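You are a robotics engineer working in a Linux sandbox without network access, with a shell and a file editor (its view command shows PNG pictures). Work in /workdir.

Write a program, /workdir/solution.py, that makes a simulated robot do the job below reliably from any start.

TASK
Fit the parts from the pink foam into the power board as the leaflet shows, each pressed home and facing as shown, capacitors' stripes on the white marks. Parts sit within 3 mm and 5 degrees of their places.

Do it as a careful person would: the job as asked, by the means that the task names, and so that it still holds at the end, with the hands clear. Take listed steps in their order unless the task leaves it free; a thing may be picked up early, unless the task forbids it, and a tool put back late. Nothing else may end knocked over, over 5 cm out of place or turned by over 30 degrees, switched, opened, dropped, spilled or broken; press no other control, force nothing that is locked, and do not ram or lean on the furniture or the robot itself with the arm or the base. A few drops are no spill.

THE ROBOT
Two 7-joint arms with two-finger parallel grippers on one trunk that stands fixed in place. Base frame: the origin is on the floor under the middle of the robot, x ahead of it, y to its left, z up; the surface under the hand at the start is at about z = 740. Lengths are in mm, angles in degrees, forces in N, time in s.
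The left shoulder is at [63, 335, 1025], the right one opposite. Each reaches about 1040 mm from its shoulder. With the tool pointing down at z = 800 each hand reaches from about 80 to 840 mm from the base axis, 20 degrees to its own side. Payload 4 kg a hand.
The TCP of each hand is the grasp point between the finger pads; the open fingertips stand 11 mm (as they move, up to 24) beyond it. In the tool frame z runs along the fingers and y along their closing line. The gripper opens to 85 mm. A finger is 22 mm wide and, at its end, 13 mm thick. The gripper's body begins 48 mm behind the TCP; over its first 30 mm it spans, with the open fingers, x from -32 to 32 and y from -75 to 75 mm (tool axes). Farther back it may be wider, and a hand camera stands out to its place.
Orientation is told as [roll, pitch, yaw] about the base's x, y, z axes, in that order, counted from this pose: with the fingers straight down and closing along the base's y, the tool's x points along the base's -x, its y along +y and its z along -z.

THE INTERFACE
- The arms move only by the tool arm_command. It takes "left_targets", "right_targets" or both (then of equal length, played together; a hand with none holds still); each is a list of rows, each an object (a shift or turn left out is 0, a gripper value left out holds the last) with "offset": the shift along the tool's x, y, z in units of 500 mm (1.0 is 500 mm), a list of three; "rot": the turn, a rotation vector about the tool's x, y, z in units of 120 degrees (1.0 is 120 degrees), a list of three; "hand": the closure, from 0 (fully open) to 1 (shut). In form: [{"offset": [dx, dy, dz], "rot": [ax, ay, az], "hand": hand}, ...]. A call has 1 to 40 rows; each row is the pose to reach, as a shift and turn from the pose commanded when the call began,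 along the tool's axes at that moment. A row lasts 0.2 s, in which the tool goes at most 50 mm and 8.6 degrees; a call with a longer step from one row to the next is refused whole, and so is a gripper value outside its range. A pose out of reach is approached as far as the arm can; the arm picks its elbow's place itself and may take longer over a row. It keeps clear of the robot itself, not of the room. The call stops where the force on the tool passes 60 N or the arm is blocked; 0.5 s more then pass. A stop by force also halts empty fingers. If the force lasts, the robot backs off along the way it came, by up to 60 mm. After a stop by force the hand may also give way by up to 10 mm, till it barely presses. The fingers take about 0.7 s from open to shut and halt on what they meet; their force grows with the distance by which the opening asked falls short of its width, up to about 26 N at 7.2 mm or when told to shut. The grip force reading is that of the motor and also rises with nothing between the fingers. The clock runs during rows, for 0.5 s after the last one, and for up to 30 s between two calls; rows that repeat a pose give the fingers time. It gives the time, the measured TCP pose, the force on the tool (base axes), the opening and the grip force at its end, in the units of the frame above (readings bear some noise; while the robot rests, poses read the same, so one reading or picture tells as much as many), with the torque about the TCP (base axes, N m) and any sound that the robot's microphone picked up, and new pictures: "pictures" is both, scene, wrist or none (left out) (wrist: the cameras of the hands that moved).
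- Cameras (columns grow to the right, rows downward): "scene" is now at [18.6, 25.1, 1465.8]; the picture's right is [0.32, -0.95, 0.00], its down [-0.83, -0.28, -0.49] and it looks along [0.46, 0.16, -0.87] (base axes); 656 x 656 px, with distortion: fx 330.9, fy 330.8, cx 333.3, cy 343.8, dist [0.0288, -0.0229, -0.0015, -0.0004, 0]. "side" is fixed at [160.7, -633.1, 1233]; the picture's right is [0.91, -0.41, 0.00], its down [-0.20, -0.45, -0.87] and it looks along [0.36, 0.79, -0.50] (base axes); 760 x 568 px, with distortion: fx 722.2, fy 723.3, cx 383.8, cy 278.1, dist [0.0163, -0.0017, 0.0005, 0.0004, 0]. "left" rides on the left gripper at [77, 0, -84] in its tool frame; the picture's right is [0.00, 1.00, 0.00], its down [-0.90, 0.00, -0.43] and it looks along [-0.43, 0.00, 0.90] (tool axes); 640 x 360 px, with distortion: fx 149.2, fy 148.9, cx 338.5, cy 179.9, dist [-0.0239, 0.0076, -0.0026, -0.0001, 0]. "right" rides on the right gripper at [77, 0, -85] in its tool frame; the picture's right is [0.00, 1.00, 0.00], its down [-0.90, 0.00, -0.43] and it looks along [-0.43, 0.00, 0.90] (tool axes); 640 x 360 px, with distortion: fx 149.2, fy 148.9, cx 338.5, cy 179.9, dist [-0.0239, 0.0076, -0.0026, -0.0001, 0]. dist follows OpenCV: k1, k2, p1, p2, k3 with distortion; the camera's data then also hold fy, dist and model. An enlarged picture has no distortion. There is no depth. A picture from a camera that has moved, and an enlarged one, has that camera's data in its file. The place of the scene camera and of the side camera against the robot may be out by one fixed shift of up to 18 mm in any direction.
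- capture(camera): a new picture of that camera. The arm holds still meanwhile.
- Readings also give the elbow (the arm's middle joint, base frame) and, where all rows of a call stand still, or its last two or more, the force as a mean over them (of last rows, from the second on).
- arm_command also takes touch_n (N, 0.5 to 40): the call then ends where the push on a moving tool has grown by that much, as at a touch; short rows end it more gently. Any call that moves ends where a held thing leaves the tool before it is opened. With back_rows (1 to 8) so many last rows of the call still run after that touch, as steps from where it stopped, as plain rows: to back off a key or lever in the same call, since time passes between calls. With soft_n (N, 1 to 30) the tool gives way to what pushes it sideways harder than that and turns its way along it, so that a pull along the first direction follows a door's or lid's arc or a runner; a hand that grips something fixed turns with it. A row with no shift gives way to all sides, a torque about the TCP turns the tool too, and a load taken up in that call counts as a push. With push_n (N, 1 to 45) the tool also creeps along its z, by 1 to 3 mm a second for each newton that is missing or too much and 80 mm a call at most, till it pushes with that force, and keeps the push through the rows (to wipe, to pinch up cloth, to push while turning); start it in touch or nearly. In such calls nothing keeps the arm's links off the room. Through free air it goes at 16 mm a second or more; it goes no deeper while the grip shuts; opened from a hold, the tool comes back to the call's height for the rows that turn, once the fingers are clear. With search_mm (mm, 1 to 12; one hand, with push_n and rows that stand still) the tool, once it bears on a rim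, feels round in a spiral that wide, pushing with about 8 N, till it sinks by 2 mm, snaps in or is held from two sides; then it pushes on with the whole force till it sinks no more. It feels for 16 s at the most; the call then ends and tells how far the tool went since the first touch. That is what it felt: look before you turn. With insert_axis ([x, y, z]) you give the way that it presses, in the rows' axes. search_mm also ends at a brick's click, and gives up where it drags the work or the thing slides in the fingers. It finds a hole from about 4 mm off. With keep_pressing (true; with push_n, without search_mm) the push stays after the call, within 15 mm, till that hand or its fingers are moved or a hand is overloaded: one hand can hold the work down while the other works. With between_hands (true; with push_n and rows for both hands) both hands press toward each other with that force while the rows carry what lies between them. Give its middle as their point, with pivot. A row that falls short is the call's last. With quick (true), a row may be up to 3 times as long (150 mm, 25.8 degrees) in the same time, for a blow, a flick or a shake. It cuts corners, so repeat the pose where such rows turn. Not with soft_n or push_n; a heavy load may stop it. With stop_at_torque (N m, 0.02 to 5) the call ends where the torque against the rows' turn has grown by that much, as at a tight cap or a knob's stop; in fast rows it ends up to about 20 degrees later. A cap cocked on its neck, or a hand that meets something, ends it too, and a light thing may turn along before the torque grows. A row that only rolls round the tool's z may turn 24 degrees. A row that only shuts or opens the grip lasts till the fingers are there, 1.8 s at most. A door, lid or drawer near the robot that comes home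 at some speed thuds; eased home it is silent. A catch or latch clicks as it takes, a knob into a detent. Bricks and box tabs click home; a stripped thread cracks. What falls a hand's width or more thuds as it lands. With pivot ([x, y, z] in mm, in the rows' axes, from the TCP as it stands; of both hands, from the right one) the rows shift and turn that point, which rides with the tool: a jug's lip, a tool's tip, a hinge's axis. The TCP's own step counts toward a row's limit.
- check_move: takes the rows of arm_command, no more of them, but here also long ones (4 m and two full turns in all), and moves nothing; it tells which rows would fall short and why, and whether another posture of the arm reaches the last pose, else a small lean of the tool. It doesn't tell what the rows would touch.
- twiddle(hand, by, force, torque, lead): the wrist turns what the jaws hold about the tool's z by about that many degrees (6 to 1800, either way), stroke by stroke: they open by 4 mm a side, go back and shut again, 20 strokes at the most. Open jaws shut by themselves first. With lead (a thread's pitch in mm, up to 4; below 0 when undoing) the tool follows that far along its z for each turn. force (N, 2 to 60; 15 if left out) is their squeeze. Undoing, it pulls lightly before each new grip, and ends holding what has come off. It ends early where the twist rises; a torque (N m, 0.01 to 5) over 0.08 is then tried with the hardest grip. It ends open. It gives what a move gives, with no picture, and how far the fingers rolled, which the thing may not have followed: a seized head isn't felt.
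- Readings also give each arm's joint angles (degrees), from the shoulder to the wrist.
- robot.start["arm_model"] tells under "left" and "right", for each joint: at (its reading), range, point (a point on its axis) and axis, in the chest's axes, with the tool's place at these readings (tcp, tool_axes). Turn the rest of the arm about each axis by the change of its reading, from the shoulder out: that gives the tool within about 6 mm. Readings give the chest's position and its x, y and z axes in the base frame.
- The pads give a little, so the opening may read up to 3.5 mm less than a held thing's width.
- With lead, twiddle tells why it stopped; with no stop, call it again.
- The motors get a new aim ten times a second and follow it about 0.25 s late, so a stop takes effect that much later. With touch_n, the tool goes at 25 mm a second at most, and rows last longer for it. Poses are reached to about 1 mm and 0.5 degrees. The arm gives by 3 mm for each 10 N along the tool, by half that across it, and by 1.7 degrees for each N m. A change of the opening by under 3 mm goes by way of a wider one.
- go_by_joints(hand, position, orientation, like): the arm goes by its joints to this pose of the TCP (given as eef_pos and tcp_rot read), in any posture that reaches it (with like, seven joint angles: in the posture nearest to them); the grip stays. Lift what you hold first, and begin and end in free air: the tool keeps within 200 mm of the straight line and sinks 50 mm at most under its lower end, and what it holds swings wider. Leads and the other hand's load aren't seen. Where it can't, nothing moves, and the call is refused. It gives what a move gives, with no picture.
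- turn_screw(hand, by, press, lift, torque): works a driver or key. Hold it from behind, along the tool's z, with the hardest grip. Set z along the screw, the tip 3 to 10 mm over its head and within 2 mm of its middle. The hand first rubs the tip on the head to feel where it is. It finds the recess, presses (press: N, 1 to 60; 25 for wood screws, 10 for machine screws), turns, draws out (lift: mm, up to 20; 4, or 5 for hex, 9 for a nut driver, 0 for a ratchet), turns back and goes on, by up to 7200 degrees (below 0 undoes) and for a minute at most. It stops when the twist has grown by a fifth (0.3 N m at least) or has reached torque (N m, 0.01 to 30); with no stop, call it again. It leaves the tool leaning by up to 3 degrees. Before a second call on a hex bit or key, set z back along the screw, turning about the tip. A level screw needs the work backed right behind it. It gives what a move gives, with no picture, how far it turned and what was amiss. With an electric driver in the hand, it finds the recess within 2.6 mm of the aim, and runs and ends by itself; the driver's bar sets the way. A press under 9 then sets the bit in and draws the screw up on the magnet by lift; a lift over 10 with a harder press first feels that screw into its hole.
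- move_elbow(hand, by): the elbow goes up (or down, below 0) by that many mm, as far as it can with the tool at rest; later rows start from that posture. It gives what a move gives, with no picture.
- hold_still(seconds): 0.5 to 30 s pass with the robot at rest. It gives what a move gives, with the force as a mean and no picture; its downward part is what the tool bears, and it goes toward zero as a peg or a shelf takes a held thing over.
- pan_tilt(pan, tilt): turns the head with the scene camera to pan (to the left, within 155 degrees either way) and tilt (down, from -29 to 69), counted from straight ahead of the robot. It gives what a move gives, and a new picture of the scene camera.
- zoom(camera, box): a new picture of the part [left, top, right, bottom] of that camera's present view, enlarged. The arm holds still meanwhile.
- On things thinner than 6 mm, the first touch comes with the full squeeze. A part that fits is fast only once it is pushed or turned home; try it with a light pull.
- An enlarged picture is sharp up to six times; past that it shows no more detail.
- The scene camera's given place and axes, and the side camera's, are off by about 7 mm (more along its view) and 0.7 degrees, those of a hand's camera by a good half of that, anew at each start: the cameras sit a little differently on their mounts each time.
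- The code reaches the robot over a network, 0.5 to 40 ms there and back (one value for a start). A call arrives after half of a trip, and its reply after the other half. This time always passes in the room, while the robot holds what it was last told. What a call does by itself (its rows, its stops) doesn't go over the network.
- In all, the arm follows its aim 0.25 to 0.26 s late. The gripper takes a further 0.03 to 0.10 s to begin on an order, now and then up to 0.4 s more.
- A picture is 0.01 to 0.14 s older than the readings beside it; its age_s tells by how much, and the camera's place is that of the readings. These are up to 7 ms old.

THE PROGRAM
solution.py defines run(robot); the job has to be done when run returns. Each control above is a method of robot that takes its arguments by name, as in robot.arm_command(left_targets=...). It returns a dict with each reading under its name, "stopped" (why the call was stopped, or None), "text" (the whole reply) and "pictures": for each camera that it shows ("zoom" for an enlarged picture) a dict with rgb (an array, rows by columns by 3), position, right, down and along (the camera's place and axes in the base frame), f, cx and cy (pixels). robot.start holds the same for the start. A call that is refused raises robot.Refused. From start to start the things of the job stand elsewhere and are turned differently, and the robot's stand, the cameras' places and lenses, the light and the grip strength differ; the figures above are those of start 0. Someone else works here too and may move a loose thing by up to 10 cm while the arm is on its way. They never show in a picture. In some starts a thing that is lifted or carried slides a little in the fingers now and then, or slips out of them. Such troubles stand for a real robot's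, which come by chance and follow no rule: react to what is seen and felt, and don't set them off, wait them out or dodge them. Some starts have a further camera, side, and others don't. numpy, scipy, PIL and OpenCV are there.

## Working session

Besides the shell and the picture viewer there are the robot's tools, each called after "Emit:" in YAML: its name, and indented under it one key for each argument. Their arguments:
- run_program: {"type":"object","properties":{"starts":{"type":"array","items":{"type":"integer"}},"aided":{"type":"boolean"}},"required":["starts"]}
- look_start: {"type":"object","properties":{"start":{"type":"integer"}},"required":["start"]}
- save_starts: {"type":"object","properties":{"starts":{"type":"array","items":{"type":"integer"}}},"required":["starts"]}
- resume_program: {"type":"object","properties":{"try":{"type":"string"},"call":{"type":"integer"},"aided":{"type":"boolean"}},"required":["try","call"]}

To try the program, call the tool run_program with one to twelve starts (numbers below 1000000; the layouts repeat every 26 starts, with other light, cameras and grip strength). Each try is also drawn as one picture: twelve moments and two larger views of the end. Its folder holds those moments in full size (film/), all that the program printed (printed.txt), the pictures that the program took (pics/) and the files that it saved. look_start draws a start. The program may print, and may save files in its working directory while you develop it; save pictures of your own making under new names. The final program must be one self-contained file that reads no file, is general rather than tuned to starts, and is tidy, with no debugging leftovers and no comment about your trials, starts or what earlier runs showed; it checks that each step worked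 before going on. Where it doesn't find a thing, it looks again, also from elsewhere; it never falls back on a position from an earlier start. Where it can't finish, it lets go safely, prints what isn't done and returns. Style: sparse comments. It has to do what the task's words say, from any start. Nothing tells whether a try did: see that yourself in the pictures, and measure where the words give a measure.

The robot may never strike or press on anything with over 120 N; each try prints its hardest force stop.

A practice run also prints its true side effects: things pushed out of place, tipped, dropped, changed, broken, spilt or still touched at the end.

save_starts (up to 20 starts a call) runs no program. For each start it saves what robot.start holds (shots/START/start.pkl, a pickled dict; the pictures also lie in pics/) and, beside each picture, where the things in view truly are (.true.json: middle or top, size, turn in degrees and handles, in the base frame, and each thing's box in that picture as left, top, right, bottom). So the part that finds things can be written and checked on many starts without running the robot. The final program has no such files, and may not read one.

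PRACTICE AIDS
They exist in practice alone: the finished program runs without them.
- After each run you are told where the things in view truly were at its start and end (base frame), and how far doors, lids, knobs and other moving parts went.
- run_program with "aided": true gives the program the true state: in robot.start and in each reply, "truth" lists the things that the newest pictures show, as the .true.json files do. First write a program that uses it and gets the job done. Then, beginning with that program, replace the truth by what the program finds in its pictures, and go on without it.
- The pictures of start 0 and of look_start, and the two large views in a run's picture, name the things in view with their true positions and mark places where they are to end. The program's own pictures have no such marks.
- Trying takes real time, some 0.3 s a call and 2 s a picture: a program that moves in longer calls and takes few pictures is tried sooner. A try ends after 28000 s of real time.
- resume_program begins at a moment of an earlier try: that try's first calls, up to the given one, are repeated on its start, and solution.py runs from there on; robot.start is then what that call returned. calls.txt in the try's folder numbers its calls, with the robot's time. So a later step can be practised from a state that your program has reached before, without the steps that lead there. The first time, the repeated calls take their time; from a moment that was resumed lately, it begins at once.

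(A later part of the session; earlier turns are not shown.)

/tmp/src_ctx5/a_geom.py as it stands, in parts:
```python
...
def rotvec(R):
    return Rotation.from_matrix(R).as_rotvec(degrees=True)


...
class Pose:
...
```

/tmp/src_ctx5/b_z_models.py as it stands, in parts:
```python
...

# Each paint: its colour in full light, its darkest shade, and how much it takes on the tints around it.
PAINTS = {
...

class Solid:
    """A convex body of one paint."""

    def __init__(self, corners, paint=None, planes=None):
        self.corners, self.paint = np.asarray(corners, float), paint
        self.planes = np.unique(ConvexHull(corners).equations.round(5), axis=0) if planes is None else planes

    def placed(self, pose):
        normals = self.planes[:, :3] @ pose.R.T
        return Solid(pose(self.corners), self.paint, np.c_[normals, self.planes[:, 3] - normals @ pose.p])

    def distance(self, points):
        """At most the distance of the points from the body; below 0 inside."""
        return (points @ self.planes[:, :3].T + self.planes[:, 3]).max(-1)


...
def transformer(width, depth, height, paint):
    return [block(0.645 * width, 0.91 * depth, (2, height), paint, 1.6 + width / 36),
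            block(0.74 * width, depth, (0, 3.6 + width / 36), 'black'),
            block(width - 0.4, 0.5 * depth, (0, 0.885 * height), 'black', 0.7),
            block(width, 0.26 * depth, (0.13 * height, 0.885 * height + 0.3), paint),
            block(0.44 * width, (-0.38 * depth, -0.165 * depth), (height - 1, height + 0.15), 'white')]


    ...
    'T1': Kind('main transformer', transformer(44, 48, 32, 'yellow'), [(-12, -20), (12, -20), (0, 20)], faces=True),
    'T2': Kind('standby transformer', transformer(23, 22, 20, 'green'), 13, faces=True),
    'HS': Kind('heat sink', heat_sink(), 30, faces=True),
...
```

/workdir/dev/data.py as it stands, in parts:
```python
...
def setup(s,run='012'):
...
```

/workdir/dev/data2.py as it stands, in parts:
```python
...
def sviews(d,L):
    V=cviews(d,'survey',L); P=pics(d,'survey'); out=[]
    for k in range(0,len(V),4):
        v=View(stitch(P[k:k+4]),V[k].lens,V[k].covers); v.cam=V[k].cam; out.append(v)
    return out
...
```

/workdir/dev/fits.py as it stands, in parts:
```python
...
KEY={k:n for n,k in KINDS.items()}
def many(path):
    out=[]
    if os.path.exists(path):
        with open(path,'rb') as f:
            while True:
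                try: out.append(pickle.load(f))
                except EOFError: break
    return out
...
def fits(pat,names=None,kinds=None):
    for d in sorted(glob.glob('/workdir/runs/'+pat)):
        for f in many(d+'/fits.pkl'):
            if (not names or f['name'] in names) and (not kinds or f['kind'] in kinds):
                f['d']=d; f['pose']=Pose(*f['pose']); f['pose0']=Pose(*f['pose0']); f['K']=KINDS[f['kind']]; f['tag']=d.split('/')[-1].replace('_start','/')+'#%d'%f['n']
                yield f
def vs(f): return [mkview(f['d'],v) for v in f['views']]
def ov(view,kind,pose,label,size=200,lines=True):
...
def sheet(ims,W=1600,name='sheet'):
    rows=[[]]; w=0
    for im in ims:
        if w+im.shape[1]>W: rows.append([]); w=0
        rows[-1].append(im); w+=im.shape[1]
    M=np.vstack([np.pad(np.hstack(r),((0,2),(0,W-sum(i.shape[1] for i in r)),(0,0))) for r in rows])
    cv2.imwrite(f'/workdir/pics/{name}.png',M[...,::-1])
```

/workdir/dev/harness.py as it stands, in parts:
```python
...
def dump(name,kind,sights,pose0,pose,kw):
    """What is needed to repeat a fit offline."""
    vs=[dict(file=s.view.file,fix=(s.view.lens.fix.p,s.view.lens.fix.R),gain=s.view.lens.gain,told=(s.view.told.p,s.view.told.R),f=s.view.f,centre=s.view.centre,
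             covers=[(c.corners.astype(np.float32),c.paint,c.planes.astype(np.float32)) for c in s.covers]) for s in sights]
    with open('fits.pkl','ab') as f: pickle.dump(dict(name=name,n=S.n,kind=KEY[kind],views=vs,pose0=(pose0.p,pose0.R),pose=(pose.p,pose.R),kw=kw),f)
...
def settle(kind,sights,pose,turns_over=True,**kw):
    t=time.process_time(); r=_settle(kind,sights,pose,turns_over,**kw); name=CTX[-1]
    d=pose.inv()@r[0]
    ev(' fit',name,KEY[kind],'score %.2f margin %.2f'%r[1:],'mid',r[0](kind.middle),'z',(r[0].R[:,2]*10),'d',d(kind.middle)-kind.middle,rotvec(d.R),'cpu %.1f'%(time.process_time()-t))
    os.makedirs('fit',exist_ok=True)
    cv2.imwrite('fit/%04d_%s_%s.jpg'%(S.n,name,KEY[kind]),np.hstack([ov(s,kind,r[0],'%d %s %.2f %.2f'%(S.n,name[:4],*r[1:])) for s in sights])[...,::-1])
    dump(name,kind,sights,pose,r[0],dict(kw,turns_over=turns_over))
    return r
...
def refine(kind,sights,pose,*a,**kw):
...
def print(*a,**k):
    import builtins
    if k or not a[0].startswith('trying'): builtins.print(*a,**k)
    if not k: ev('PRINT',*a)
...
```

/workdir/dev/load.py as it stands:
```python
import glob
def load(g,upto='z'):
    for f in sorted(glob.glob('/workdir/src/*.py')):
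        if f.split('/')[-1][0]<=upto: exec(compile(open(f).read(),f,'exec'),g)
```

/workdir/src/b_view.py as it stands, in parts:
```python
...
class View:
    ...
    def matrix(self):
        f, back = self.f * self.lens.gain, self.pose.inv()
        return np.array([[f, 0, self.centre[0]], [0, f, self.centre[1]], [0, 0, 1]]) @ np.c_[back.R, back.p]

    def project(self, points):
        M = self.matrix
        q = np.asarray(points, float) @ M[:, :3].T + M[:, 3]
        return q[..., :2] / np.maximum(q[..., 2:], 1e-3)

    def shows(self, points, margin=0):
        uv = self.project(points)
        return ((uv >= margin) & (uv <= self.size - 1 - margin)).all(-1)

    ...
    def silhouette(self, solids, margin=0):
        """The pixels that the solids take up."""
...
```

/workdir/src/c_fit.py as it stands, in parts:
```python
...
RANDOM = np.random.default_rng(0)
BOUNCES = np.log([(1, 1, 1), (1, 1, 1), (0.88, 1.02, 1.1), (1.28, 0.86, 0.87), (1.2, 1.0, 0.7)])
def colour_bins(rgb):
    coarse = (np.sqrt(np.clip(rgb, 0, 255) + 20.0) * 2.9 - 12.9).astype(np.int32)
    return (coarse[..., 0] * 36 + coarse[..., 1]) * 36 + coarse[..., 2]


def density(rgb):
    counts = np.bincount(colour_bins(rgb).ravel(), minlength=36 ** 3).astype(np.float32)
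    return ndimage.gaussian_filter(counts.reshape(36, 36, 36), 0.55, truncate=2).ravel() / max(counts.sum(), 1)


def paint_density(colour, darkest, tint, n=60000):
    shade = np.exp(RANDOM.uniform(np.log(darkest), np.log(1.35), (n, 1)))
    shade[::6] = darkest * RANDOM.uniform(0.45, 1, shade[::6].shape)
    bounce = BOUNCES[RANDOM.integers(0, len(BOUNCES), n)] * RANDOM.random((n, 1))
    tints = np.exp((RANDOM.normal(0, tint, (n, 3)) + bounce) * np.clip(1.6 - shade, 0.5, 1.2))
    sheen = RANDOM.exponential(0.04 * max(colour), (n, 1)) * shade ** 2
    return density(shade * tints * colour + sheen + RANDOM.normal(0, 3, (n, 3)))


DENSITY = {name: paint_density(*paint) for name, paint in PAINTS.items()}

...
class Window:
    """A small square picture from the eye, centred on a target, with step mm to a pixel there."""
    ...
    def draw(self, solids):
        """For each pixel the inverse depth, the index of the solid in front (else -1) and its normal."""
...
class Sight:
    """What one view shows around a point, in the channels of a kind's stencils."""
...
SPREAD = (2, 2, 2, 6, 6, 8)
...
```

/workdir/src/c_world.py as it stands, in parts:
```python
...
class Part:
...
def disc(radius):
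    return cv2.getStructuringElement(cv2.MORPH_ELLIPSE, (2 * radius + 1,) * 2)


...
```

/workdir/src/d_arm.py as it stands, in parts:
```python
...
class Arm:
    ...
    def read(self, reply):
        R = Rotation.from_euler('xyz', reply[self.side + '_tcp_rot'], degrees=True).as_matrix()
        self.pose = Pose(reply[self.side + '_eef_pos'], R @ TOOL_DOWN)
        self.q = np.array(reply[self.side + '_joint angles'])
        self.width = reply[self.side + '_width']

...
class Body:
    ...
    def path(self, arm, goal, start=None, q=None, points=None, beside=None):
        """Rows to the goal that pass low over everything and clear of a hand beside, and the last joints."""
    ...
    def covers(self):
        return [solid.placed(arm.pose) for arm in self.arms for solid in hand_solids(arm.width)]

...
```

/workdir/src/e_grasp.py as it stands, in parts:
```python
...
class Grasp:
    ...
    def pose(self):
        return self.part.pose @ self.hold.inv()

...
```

View /workdir/pics/sheet.png

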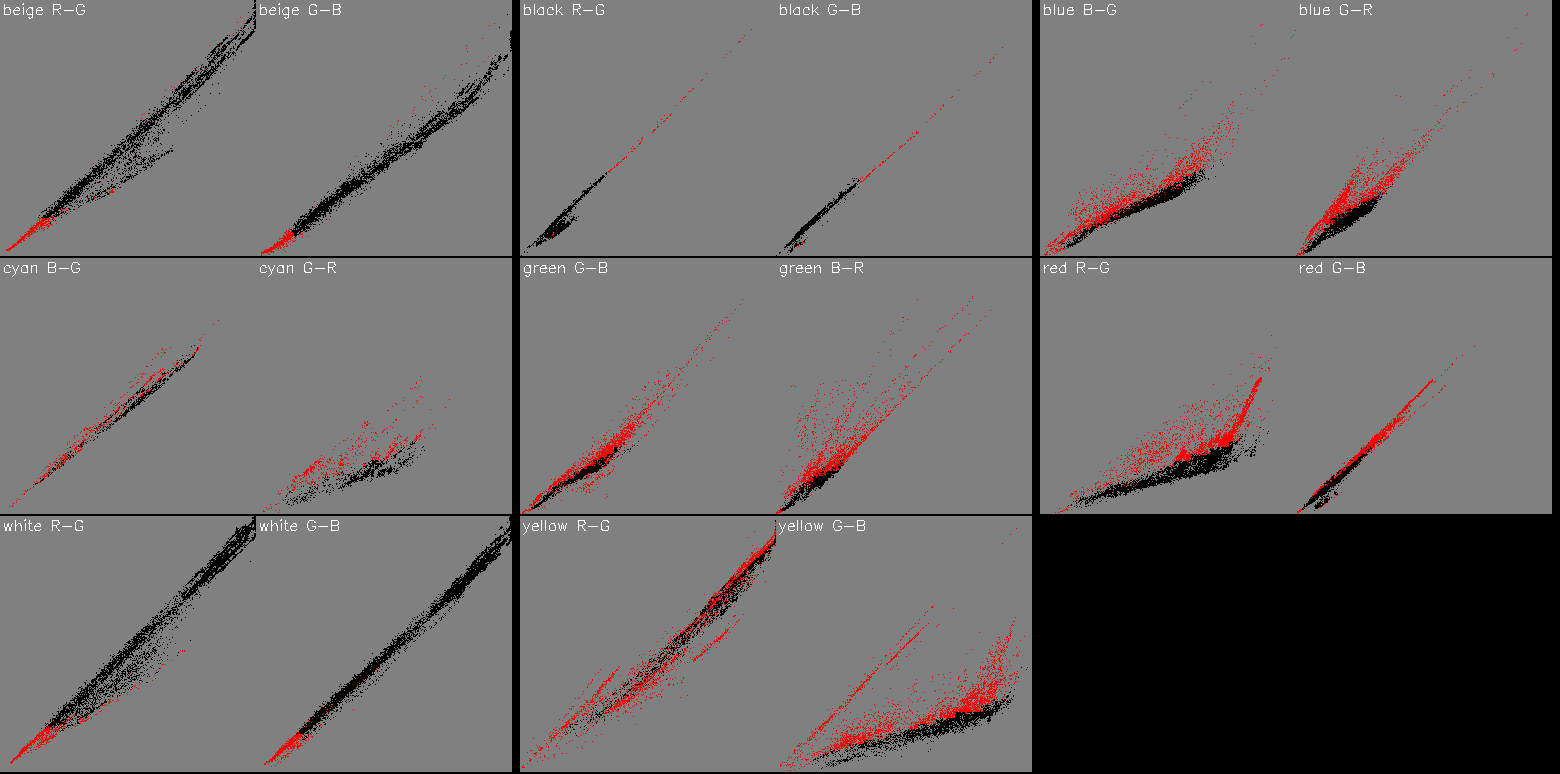

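```bash
cd /workdir; cat > dev/t36.py <<'E'
# pixels by paint, of all loose parts in close views
from fits import *
import collections
acc=collections.defaultdict(list)
def take(v,kind,pose,others,tag,key):
    c=pose(kind.middle)
    if not v.shows(c,10): return
    w=Window(v.pose.p,c,kind.radius,0.5); H=v.matrix[:,:3]@w.to_ray
    im=cv2.warpPerspective(v.rgb,H,(w.size,)*2,flags=cv2.INTER_LINEAR|cv2.WARP_INVERSE_MAP)
    ok=cv2.warpPerspective(np.ones(v.rgb.shape[:2],np.uint8),H,(w.size,)*2,flags=cv2.INTER_NEAREST|cv2.WARP_INVERSE_MAP)>0
    near,owner,normal=w.draw([x.placed(pose) for x in kind.solids]+others)
    for k,paint in enumerate(kind.paints):
        m=np.isin(owner,[i for i,x in enumerate(kind.solids) if x.paint==paint])&ok; m=cv2.erode(m.astype(np.uint8),disc(3 if paint!='white' or key=='AC' else 2))>0
        if m.sum()>15:
            px=im[m]; acc[paint,key].append((tag,px[RANDOM.integers(0,len(px),min(60,len(px)))]))
P={}
for f in fits('016_*',('inspect','measure','press')):
    d=f['d']; 
    if d not in P: P[d]={p['n']:p for p in many(d+'/plans.pkl')}
    V=vs(f)
    S=[Sight(v,f['K'],f['pose'](f['K'].middle)) for v in V]
    sc=refine(f['K'],S,f['pose'],(.2,)*6,bands=(1.2,))[1]
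    if sc>0.06 and (f['kind']!='CX' or not any(s in d for s in('t10','t13','t20'))):
        for v in V: take(v,f['K'],f['pose'],[c for c in v.covers if c.paint!='ground'],f['tag'],f['kind'])
    p=P[d].get(f['n']) or P[d].get(f['n']+1)
    if p and f['name']=='inspect' and f['n']<450:
        parts=[Part(KINDS[k],Pose(a,R)) for k,a,R in p['parts']]
        for q in parts:
            if KEY[q.kind] in('LF','T1','T2','HS','C1','BD','RY','C2'):
                for v in V: take(v,q.kind,q.pose,[o.hull for o in parts if o is not q]+v.covers[:18],f['tag'],KEY[q.kind])
pickle.dump(dict(acc),open('/tmp/paintpx.pkl','wb'))
for k,v in sorted(acc.items()):
    px=np.vstack([x[1] for x in v]).astype(float); d=DENSITY[k[0]][colour_bins(px)]
    c=np.array(PAINTS[k[0]][0],float); sh=px@c/(c@c); o=np.argsort(sh); n=len(o)
    print(k,len(v),'dens',np.log10(np.percentile(d,[10,25,50,75])+1e-7),*[np.median(px[o[int(a*n):int((a+.1)*n)+1]],0).astype(int) for a in(0.03,.25,.5,.85)])
E
cd dev; time OMP_NUM_THREADS=1 python3 t36.py
```

```text
('beige', 'DC') 104 dens [-4.1 -3.3 -2.9 -2.8] [41 33 19] [90 72 52] [147 127  92] [241 216 163]
('black', 'BD') 84 dens [-7.  -3.1 -2.8 -2.4] [32 21 21] [39 27 27] [47 34 36] [ 84 100  94]
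('black', 'HS') 1 dens [-6.3 -4.6 -3.7 -3.6] [49 56 57] [50 61 66] [54 67 71] [100  98  90]
('black', 'LF') 32 dens [-2.4 -2.3 -2.2 -2.2] [14 12 11] [25 23 22] [34 32 31] [52 50 49]
('black', 'T1') 1 dens [-2.4 -2.2 -2.2 -2.1] [19 15 17] [22 17 19] [23 22 23] [31 31 31]
('black', 'T2') 31 dens [-7.  -7.  -2.5 -2.2] [20 21 21] [32 34 34] [45 52 47] [ 55 133  74]
('blue', 'C3') 104 dens [-7.  -5.2 -3.3 -2.9] [22 25 41] [37 43 80] [ 38  54 111] [ 56  78 146]
('brown', 'C1') 22 dens [-5.1 -3.5 -2.6 -2.3] [27 20 19] [39 27 23] [51 37 32] [77 59 55]
('copper', 'LF') 29 dens [-3.8 -2.9 -2.6 -2.4] [34  9  2] [60 23  5] [79 32  9] [167  77  32]
('cyan', 'RY') 42 dens [-7.  -4.8 -3.5 -2.8] [20 43 51] [37 84 97] [ 46 112 133] [ 58 143 170]
('green', 'C2') 180 dens [-7.  -5.5 -3.8 -3.3] [17 28 21] [32 56 37] [38 73 47] [ 74 107  79]
('green', 'T2') 32 dens [-6.8 -3.3 -2.7 -2.5] [24 52 34] [39 98 53] [ 47 125  65] [ 71 182 100]
('metal', 'C1') 15 dens [-3.4 -3.  -2.8 -2.7] [45 53 57] [55 59 65] [160 157 152] [215 213 208]
('metal', 'C2') 38 dens [-3.7 -3.6 -2.9 -2.8] [43 52 56] [53 66 71] [119 108 100] [233 229 223]
('metal', 'C3') 29 dens [-3.4 -2.9 -2.7 -2.7] [94 73 73] [136 129 122] [209 208 201] [254 253 252]
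('metal', 'HS') 72 dens [-3.1 -3.  -2.8 -2.7] [39 41 42] [62 64 64] [101 101  99] [190 190 189]
('red', 'C4') 143 dens [-7.  -4.7 -3.4 -2.7] [86 26 21] [136  43  38] [165  53  45] [195  80  73]
('white', 'AC') 166 dens [-3.9 -3.2 -3.  -2.8] [54 46 38] [124 107  96] [207 198 180] [248 242 228]
('white', 'C1') 19 dens [-3.2 -2.9 -2.8 -2.8] [57 55 52] [179 164 156] [192 186 176] [212 207 198]
('white', 'C2') 100 dens [-3.3 -2.9 -2.8 -2.8] [88 91 78] [158 152 139] [206 204 192] [250 250 239]
('white', 'C3') 24 dens [-3.6 -3.3 -3.1 -2.9] [51 49 45] [113 107  96] [176 159 136] [215 208 193]
('white', 'T1') 1 dens [-3.1 -2.9 -2.9 -2.9] [165 155 127] [177 179 175] [183 185 181] [184 187 182]
('white', 'T2') 19 dens [-7.  -7.  -7.  -5.9] [ 45 123  62] [ 46 125  64] [ 55 144  75] [199 200 182]
('yellow', 'CX') 615 dens [-7.  -5.1 -4.  -3.4] [101  73  30] [167 140  41] [210 184  54] [240 216  71]
('yellow', 'T1') 1 dens [-3.3 -3.2 -3.1 -2.6] [100  71  20] [127 102  17] [147 123  30] [155 130  32]
real	1m6.312s
user	1m5.603s
sys	0m0.652s
```

```bash
cd /workdir; cat > dev/t37.py <<'E'
from fits import *
import data2 as D2, collections
acc=pickle.load(open('/tmp/paintpx.pkl','rb'))
data={k:np.vstack([x[1] for x in v]) for k,v in acc.items()}
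# add survey pixels
if not os.path.exists('/tmp/surveypx.pkl'):
    sv=collections.defaultdict(list)
    for s in D2.S12:
        d,T,L,F,O=D2.setup(s); V=D2.sviews(d,L); B=pickle.load(open(f'/tmp/bench{s}.pkl','rb'))
        parts=[Part(KINDS[k],Pose(p,R)) for k,p,R in B['parts']]
        for p in parts:
            for v in V:
                if not v.shows(p.middle,40) or v.silhouette(v.covers,25)[tuple(v.project(p.middle).astype(int)[::-1])]: continue
                w=Window(v.pose.p,p.middle,p.kind.radius,0.5)
                im=cv2.warpPerspective(v.rgb,v.matrix[:,:3]@w.to_ray,(w.size,)*2,flags=cv2.INTER_LINEAR|cv2.WARP_INVERSE_MAP)
                near,owner,normal=w.draw([x.placed(p.pose) for x in p.kind.solids]+[o.hull for o in parts if o is not p])
                for k,paint in enumerate(p.kind.paints):
                    m=np.isin(owner,[i for i,x in enumerate(p.kind.solids) if x.paint==paint]); m=cv2.erode(m.astype(np.uint8),disc(3))>0
                    sv[paint,KEY[p.kind]].append(im[m][::5])
    pickle.dump({k:np.vstack(v) for k,v in sv.items()},open('/tmp/surveypx.pkl','wb'))
sv=pickle.load(open('/tmp/surveypx.pkl','rb'))
def pool(*keys):
    out=[]
    for k in keys:
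        for src in(data,sv):
            if k in src and len(src[k])>400: out.append(src[k][RANDOM.integers(0,len(src[k]),3000)])
    return np.vstack(out)
G={'white':pool(('white','AC'),('white','AC'),('white','C2'),('white','C1')),'beige':pool(('beige','DC')),'yellow':pool(('yellow','CX')),'T1':pool(('yellow','T1')),'red':pool(('red','C4')),'cyan':pool(('cyan','RY')),'blue':pool(('blue','C3')),
 'green':pool(('green','C2')),'T2':pool(('green','T2')),'black':pool(('black','BD'),('black','LF'),('black','T1')),'copper':pool(('copper','LF')),'brown':pool(('brown','C1')),'metal':pool(('metal','HS'),('metal','C1'),('metal','C2'),('metal','C3'))}
BN=np.log([(1, 1, 1), (1, 1, 1), (0.88, 1.02, 1.1), (1.28, 0.86, 0.87), (1.2, 1.0, 0.7)])
n=40000; r=np.random.default_rng(1)
U=r.random((n,1)); U2=r.random((n,1)); B1=BN[r.integers(0,5,n)]*r.random((n,1)); B2=BN[r.integers(0,5,n)]*r.random((n,1)); N1=r.normal(size=(n,3)); N2=r.normal(size=(n,1)); N3=r.normal(size=(n,3))
def model(colour,darkest,tint,gloss,gs=0.5,bounce=1,noise=2,power=0.4):
    shade=1.25*darkest**U; shade[::6]=darkest*1.25*(0.45+0.55*U2[::6])
    light=np.exp((N1*tint+B1*bounce)*np.clip(1.6-shade,0.5,1.2))
    sheen=gloss*np.exp(gs*N2+B1*bounce+N1*tint)*shade**power
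    return density(((shade*light*colour)**2.2+sheen**2.2)**(1/2.2)+noise*N3)
def ll(d,px): return np.log(d[colour_bins(px)]+3e-5).mean()
from scipy.optimize import minimize
for name,px in G.items():
    old=PAINTS[{'T1':'yellow','T2':'green'}.get(name,name)]; b=px
    x0=np.log([*old[0],old[1],old[2]*.6,40,0.5,1.0])
    f=lambda x: -ll(model(np.exp(x[:3]),*np.exp(x[3:])),b)
    res=minimize(f,x0,method='Nelder-Mead',options=dict(maxfev=350,initial_simplex=np.vstack([x0,x0+np.diag([.1,.1,.1,.3,.4,.4,.3,.3])])))
    print(name,'old %.2f new %.2f'%(ll(paint_density(*old),b),-res.fun),np.exp(res.x[:3]).round(),*np.exp(res.x[3:]).round(3),flush=True)
E
cd dev; time OMP_NUM_THREADS=1 python3 t37.py
```

```text
white old -6.82 new -6.05 [256. 248. 230.] 0.369 0.011 6.149 1.607 0.337
beige old -6.91 new -6.37 [219. 197. 144.] 0.35 0.015 14.034 1.044 0.307
yellow old -8.53 new -6.50 [201. 175.  44.] 0.704 0.034 27.924 0.582 0.358
T1 old -7.18 new -6.41 [208. 176.  31.] 0.686 0.02 20.012 0.76 0.374
red old -7.69 new -6.26 [171.  51.  42.] 0.603 0.022 28.161 0.808 0.854
cyan old -7.88 new -6.31 [ 45. 141. 169.] 0.428 0.006 30.973 0.577 0.082
blue old -7.79 new -6.19 [ 40.  64. 138.] 0.495 0.01 21.305 0.844 0.532
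green old -8.44 new -5.89 [43. 85. 54.] 0.481 0.003 9.358 1.355 0.379
T2 old -7.05 new -5.92 [ 60. 158.  82.] 0.496 0.014 15.155 1.112 0.152
black old -5.96 new -5.57 [57. 50. 48.] 0.29 0.016 12.801 1.061 0.884
copper old -6.29 new -6.21 [186.  79.  26.] 0.178 0.031 1.626 0.964 1.007
brown old -6.66 new -5.50 [62. 40. 34.] 0.456 0.001 13.256 1.33 0.198
metal old -6.57 new -6.26 [214. 211. 204.] 0.209 0.01 57.162 0.86 1.022
real	1m27.739s
user	1m25.596s
sys	0m1.280s
```

```bash
cd /workdir; cat > dev/t38.py <<'E'
# re-run recorded fits, list scores
from fits import *
import collections
out=collections.defaultdict(list); rec={}
for f in fits(sys.argv[1],('inspect','measure','press','pick')):
    kind=f['K']; S=[Sight(v,kind,f['pose0'](kind.middle)) for v in vs(f)]
    kw={k:v for k,v in f['kw'].items() if k in('axes','least_shown')}
    sp=np.array(f['kw'].get('spread',SPREAD))*0.4
    pose,sc=refine(kind,S,f['pose'],sp,bands=(1.1,0.8),**kw)
    if f['kind']=='CX' and any(s in f['d'] for s in('t10','t13','t20')): continue
    out[f['name'],f['kind']].append(sc); rec[f['tag'],f['name']]=(f['kind'],sc,pose.p,pose.R)
for k,v in sorted(out.items()): print(k,len(v),(100*np.percentile(v,[0,10,25,50,90])).round().astype(int))
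pickle.dump(rec,open(sys.argv[2],'wb'))
E
cd dev; (OMP_NUM_THREADS=1 python3 t38.py '016_*' /tmp/sc_old.pkl > /tmp/sc_old.txt) ; cd ..; python3 - <<'E'
import re
p='src/b_z_models.py'; s=open(p).read()
a=s.index("# Each paint:"); b=s.index("class Solid")
s=s[:a]+'''# Each paint: its colour in good light, its darkest shade and its gloss.
PAINTS = {
    'white': ((245, 238, 222), 0.35, 8), 'beige': ((222, 200, 146), 0.33, 12), 'yellow': ((205, 176, 38), 0.55, 26),
    'red': ((175, 51, 42), 0.52, 27), 'cyan': ((45, 141, 169), 0.42, 28), 'blue': ((40, 64, 140), 0.45, 21),
    'green': ((42, 92, 54), 0.42, 15), 'lime': ((58, 156, 80), 0.45, 16), 'black': ((55, 50, 48), 0.28, 12),
    'copper': ((186, 79, 26), 0.18, 5), 'brown': ((66, 42, 35), 0.42, 14), 'metal': ((214, 211, 204), 0.22, 30),
}


'''+s[b:]
s=s.replace("transformer(23, 22, 20, 'green')","transformer(23, 22, 20, 'lime')")
open(p,'w').write(s)
p='src/c_fit.py'; s=open(p).read()
a=s.index("def paint_density"); b=s.index("DENSITY =")
s=s[:a]+'''def paint_density(colour, darkest, gloss, n=80000):
    shade = 1.25 * darkest ** RANDOM.random((n, 1))
    shade[::6] = 1.25 * darkest * RANDOM.uniform(0.45, 1, shade[::6].shape)
    tint = RANDOM.normal(0, 0.025, (n, 3)) + BOUNCES[RANDOM.integers(0, len(BOUNCES), n)] * RANDOM.random((n, 1)) ** 2
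    matt = shade * colour * np.exp(tint * np.clip(1.6 - shade, 0.5, 1.2))
    sheen = gloss * shade ** 0.4 * np.exp(tint + RANDOM.normal(0, 0.85, (n, 1)))
    return density((matt ** 2.2 + sheen ** 2.2) ** (1 / 2.2) + RANDOM.normal(0, 2.5, (n, 3)))


'''+s[b:]
open(p,'w').write(s)
E
cd dev; time (OMP_NUM_THREADS=1 python3 t38.py '016_*' /tmp/sc_new.pkl > /tmp/sc_new.txt); paste /tmp/sc_old.txt /tmp/sc_new.txt | awk -F'\t' '{split($2,a,"["); printf "%-50s [%s\n",$1,a[2]}'
```

```text
('inspect', 'AC') 36 [36 44 47 49 57]              [36 45 46 50 57]
('inspect', 'BD') 7 [39 40 41 43 54]               [42 42 42 43 55]
('inspect', 'C1') 2 [39 39 39 40 40]               [44 45 45 46 48]
('inspect', 'C2') 17 [21 21 22 28 35]              [39 41 42 43 48]
('inspect', 'C3') 21 [23 24 25 28 42]              [37 39 40 43 47]
('inspect', 'C4') 31 [18 20 22 30 40]              [42 45 46 49 51]
('inspect', 'CX') 194 [-11   8  13  20  32]        [-7 29 40 45 48]
('inspect', 'DC') 17 [43 50 53 54 57]              [45 50 53 55 57]
('inspect', 'LF') 2 [50 50 50 50 50]               [47 47 48 49 50]
('inspect', 'RY') 4 [32 35 38 42 50]               [47 49 51 53 54]
('measure', 'AC') 25 [ 9 18 28 32 39]              [12 21 26 33 38]
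('measure', 'BD') 6 [11 15 18 26 35]               [10 11 16 30 39]
('measure', 'C2') 12 [ 9 10 11 17 25]              [11 15 22 27 39]
('measure', 'C3') 19 [ 7 13 16 20 27]              [15 20 27 29 37]
('measure', 'C4') 20 [21 28 29 31 36]              [32 34 36 40 42]
('measure', 'CX') 32 [ 5  9 10 13 16]              [11 20 23 25 28]
('measure', 'DC') 21 [25 36 38 43 48]              [26 37 38 45 50]
('measure', 'RY') 7 [ 9 14 18 18 21]               [26 27 30 33 40]
('pick', 'AC') 27 [39 42 46 49 55]                 [42 45 46 51 58]
('pick', 'BD') 5 [42 42 43 46 57]                  [43 44 44 45 57]
('pick', 'C1') 2 [31 33 35 40 47]                  [45 46 48 51 55]
('pick', 'C2') 11 [24 24 26 30 49]                 [41 43 44 48 53]
('pick', 'C3') 13 [22 28 33 37 49]                 [43 46 47 47 50]
('pick', 'C4') 15 [13 15 30 42 50]                 [30 45 47 48 56]
('pick', 'CX') 46 [-3  0 21 36 47]                 [37 43 45 47 53]
('pick', 'DC') 17 [42 46 52 53 57]                 [43 47 53 53 58]
('pick', 'LF') 2 [38 39 41 44 49]                  [50 50 50 50 50]
('pick', 'RY') 4 [40 43 47 51 54]                  [49 50 51 53 55]
('press', 'AC') 10 [38 38 40 43 49]                [33 38 39 42 49]
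('press', 'BD') 3 [29 30 32 35 38]                 [30 31 31 32 33]
('press', 'C2') 3 [17 17 18 19 21]                 [22 23 25 29 33]
('press', 'C3') 6 [18 21 24 26 32]                 [32 33 35 38 41]
('press', 'C4') 10 [19 25 30 36 39]                [35 35 36 37 39]
('press', 'CX') 10 [ 8 10 14 26 29]                [25 25 26 29 33]
('press', 'DC') 11 [27 29 34 37 44]                [32 32 35 39 45]
('press', 'RY') 3 [13 17 22 31 31]                 [40 40 41 42 42]
real	1m9.698s
user	1m9.160s
sys	0m0.436s
```

```bash
cd /workdir/dev; (OMP_NUM_THREADS=1 python3 t10.py 1 2 9 10 13 15 16 19 20 21 22 24 > /tmp/t10.txt 2>&1 &) ; cat > t39.py <<'E'
from fits import *
rec=pickle.load(open(sys.argv[1],'rb')); ims=[]
for f in fits(sys.argv[2],(sys.argv[3],)):
    r=rec.get((f['tag'],f['name']))
    if r and r[1]<float(sys.argv[4]):
        ims.append(np.hstack([ov(v,f['K'],Pose(r[2],r[3]),'%s %.2f'%(f['tag'][4:],r[1]),196) for v in vs(f)]))
sheet(ims[:24]); print(len(ims))
E
python3 t39.py /tmp/sc_new.pkl '016_*' measure 0.2
```

```text
12
```

View /workdir/pics/sheet.png

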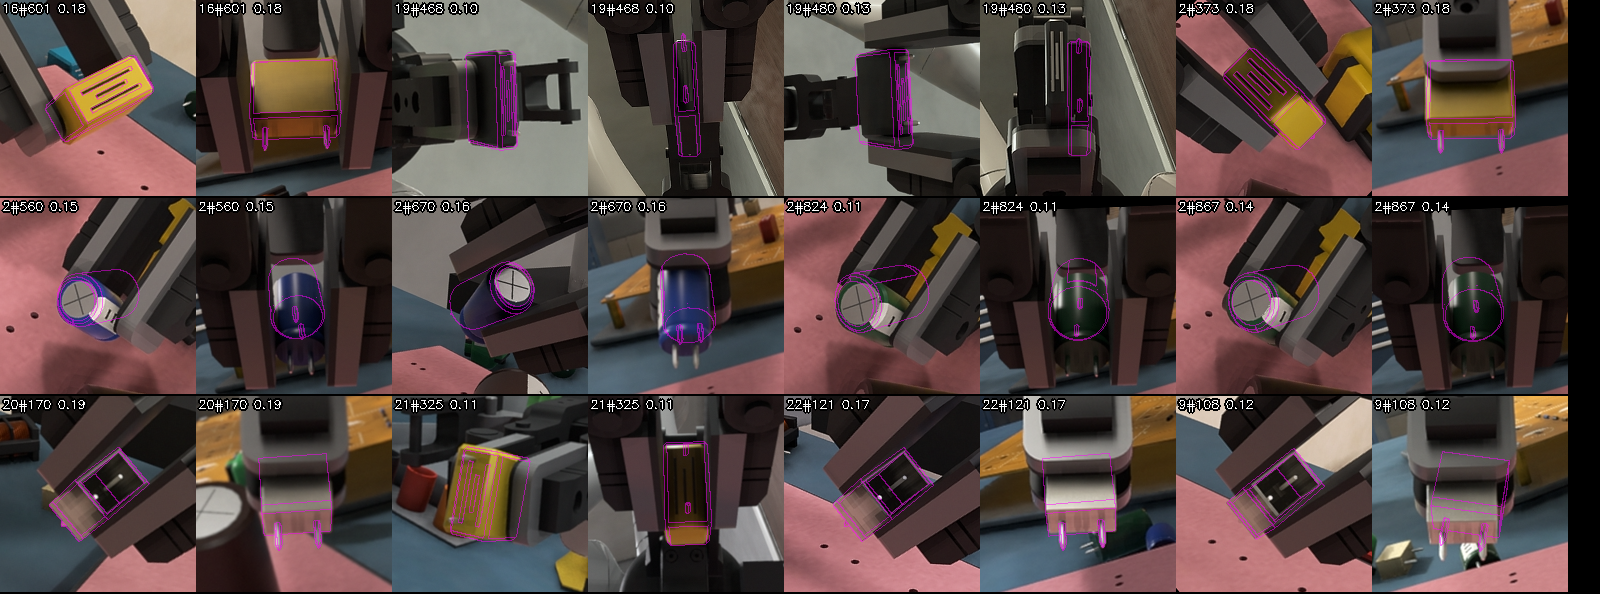

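```bash
cd /workdir/dev; cat > t40.py <<'E'
from fits import *
ims=[]
for f in fits('016_*',('measure',)):
    if f['tag'][4:] in sys.argv[1:]:
        V=vs(f); kind=f['K']; S=[Sight(v,kind,f['pose0'](kind.middle)) for v in V]
        kw=dict(f['kw']); pose,sc,m=settle(kind,S,f['pose0'],**kw); d=f['pose0'].inv()@pose
        print(f['tag'],'%.2f %.2f'%(sc,m),d(kind.middle)-kind.middle,rotvec(d.R))
        ims.append(np.hstack([ov(v,kind,p,'%s %.2f'%(f['tag'][4:],sc),196) for p in(f['pose0'],pose) for v in V]))
sheet(ims)
E
python3 t40.py 2#560 2#670 2#756 2#824 2#867 24#832 19#468 19#480 9#108 21#325 24#688 24#551; cd ..; dev/lg 016_start19 452 487 170
```

```text
016/19#468 0.09 0.06 [-1.   0.5  2. ] [-0.3  5.9 -0.1]
016/19#480 0.11 0.12 [ 0.7  1.  -1.7] [ 1.  -0.5  0.4]
016/2#560 0.25 0.04 [ 0.3 -0.3 -1. ] [ -2.5   1.4 -13.4]
016/2#670 0.20 0.04 [-1.5  1.4 -6. ] [ -3.   -7.4 -26.7]
016/2#756 0.22 0.02 [-0.2 -5.8  4.9] [-28.8  -3.1 -36.2]
016/2#824 0.23 0.01 [ 0.5 -0.3 -0.5] [ -3.6   1.1 -13.3]
016/2#867 0.14 0.02 [-1.9 -4.7  4.7] [-23.6   2.1  -2.5]
016/21#325 0.08 0.09 [ 0.2 -0.4 -2.3] [-0.2  0.2 -0.1]
016/24#551 0.31 0.33 [ 0.4 -0.7  0.4] [1.1 0.1 0. ]
016/9#108 0.09 0.10 [ 0.2 -0.2  0.9] [-0.1 -4.3 -0.4]
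>> fit inspect BD score 0.42 margin 0.01 mid [542.4 -44.9 763.4] z [-0. 0.1 -10. ] d [-0. -0. 0.1] [-1.1 0.2 -179.9] cpu 0.6
>> plan BD give right cost 1.5 tilt 0 w 6.0/16 at [542.5 -45.1 787.4]
#453 t=602.4 R21 [543.7 -44.0 832.1] [0.3 0.2 -113.0] F[-0.2 0.6 -0.7] w16.1 q[12 52 -37 78 33 61 13] 
#454 t=603.7 R4 [543.6 -44.6 832.7] [-0.1 0.1 -89.9] F[-0.3 -0.3 0.3] w16.1 q[9 53 -42 77 37 63 34] 
>> fit pick BD score 0.42 d [-0.4 0.4 0.4] [-0.4 -2.2 -0.1]
#456 t=604.6 R1 [543.7 -43.0 808.5] [-0.1 0.1 -90.0] F[-0.1 -0.1 -0.1] w16.1 q[10 55 -41 78 38 61 33] 
#457 t=605.3 R1 [542.8 -45.5 808.1] [-0.1 0.1 -90.0] F[0.5 0.9 -0.3] w16.1 q[10 55 -41 79 38 60 33] 
#458 t=607.4 R8 [543.4 -43.6 786.6] [-0.1 0.1 -90.0] F[0.6 0.5 0.4] w16.1 q[10 57 -40 79 39 58 32] {'touch_n': 5}
>> creep pick short -0.9 err [0.9 1.5 -0.8]
#459 t=608.1 R1 [541.8 -45.4 787.6] [-0.1 0.1 -90.0] F[0.2 -0.2 -0.5] w16.1 q[10 56 -40 80 39 58 32] 
#460 t=608.9 R1 [543.1 -45.3 787.6] [-0.1 0.1 -90.0] F[-0.2 0.7 1.0] w16.1 q[10 57 -40 79 39 58 32] 
#461 t=609.8 R1 [543.1 -45.3 787.6] [-0.1 0.1 -90.0] F[-0.05 0.0 -0.1] w6.1 q[10 57 -40 79 39 58 32] 
#462 t=610.7 R2 [543.3 -44.8 797.5] [-0.1 0.2 -90.0] F[0.3 -1.0 0.1] w6.1 q[10 56 -40 79 38 59 33] 
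#463 t=611.4 R1 [543.7 -45.0 823.4] [-0.1 0.2 -90.0] F[-0.7 -0.1 -0.2] w6.1 q[9 54 -42 78 38 62 33] 
>> held right w 6.1 at [0.3 0. 14.2] z [0. -0. 10.]
#464 t=618.9 R21 [514.8 -85.1 924.4] [0.0 0.4 106.3] F[-0.9 0.0 -0.1] w6.1 q[26 34 -4 82 3 64 -104] 
#465 t=623.0 R18 [509.2 -92.2 943.7] [88.3 -75.2 1.9] F[0.4 -0.2 -0.6] w6.1 q[-31 66 -34 102 -64 66 -41] 
#466 t=626.6 L15 [509.5 2.3 942.0] [90.3 -15.3 -179.9] F[0.2 0.1 0.0] w60.1 q[-5 60 -11 104 -88 81 58] 
>> fit measure BD score 0.21 margin 0.14 mid [508.1 -67.8 943.8] z [-0.2 10. -0.8] d [-0.6 0.7 0.3] [0.3 4.1 0.3] cpu 0.2
#469 t=627.6 L1 [508.5 -29.5 940.2] [95.0 -14.9 -179.7] F[1.2 -0.4 -0.1] w36.1 q[-2 64 -13 104 -93 82 63] 
#470 t=628.3 L1 [506.9 -29.6 940.9] [94.9 -15.0 -179.7] F[0.0 -1.2 0.9] w36.1 q[-2 63 -13 105 -94 82 64] 
#471 t=629.8 L5 [507.2 -42.4 940.8] [94.9 -15.0 -179.7] F[-0.4 0.3 -0.2] w36.1 q[-1 64 -14 104 -95 81 64] {'touch_n': 5}
>> creep hand_over short -0.4 err [-0.2 -0.5 -0.9]
#472 t=630.6 L1 [508.3 -41.9 942.0] [94.9 -15.0 -179.7] F[0.1 -0.9 -0.3] w36.1 q[-1 63 -14 104 -95 81 63] 
#473 t=631.3 L1 [507.3 -41.9 941.1] [94.9 -15.0 -179.6] F[-0.1 -0.3 -0.5] w36.1 q[-1 64 -14 104 -95 81 64] 
#474 t=632.0 L1 [506.9 -40.9 940.7] [94.9 -15.0 -179.6] F[1.3 -0.1 -0.6] w36.1 q[-1 64 -14 104 -95 81 64] 
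#475 t=632.9 L1 [507.2 -40.8 941.7] [95.0 -15.0 -179.6] F[0.14 0.15 0.34] w26.4 q[-2 64 -14 104 -95 81 64] 
#476 t=633.8 R1 [509.0 -92.0 943.7] [88.1 -75.1 2.2] F[-0.01 -0.25 -0.67] w19.9 q[-31 66 -34 102 -64 66 -41] 
#477 t=634.8 R2 [507.6 -137.3 944.7] [87.9 -75.1 2.3] F[0.1 -0.3 0.1] w19.9 q[-35 65 -33 101 -60 70 -43] 
#478 t=635.9 R1 [507.7 -137.3 944.6] [87.9 -75.1 2.3] F[-0.04 -0.08 0.05] w60.2 q[-35 65 -33 101 -60 70 -43] 
>> held left w 26.4 at [0.1 -0. 37.1] z [0.1 0. -10. ]
>> fit measure BD score 0.13 margin 0.13 mid [512.9 -61. 940.6] z [-0.4 10. -0.7] d [1.2 -5.5 7. ] [-1.1 -0.6 0.8] cpu 0.2
#481 t=636.9 L1 [505.6 -16.1 939.0] [94.9 -15.0 -179.6] F[0.2 0.4 -0.3] w26.4 q[-4 63 -13 105 -92 83 64] 
#482 t=640.6 L13 [478.0 263.3 849.7] [0.6 -0.5 -169.1] F[-0.3 0.3 0.1] w26.4 q[29 32 30 108 -23 46 2] 
>> dots 7 11 7
>> holes True [-0.4 -0.5 0. ]
#484 t=641.8 L2 [511.9 270.0 844.4] [0.7 -0.6 -169.0] F[0.9 0.2 -0.7] w26.4 q[26 36 29 102 -23 49 3] 
#485 t=642.5 L1 [511.5 268.9 816.9] [0.7 -0.6 -169.1] F[0.1 -0.5 -0.9] w26.4 q[26 39 29 103 -26 45 6] 
#486 t=643.8 L4 [510.3 269.4 807.8] [0.7 -0.6 -169.0] F[0.2 -0.4 0.1] w26.4 q[26 40 28 104 -27 44 6] {'touch_n': 5}
>> creep insert short -0.7 err [1.3 -0. -0.7]
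#487 t=644.5 L1 [508.2 269.4 809.2] [0.7 -0.6 -169.1] F[0.2 -0.7 -0.5] w26.4 q[26 39 28 104 -27 44 6] 
```

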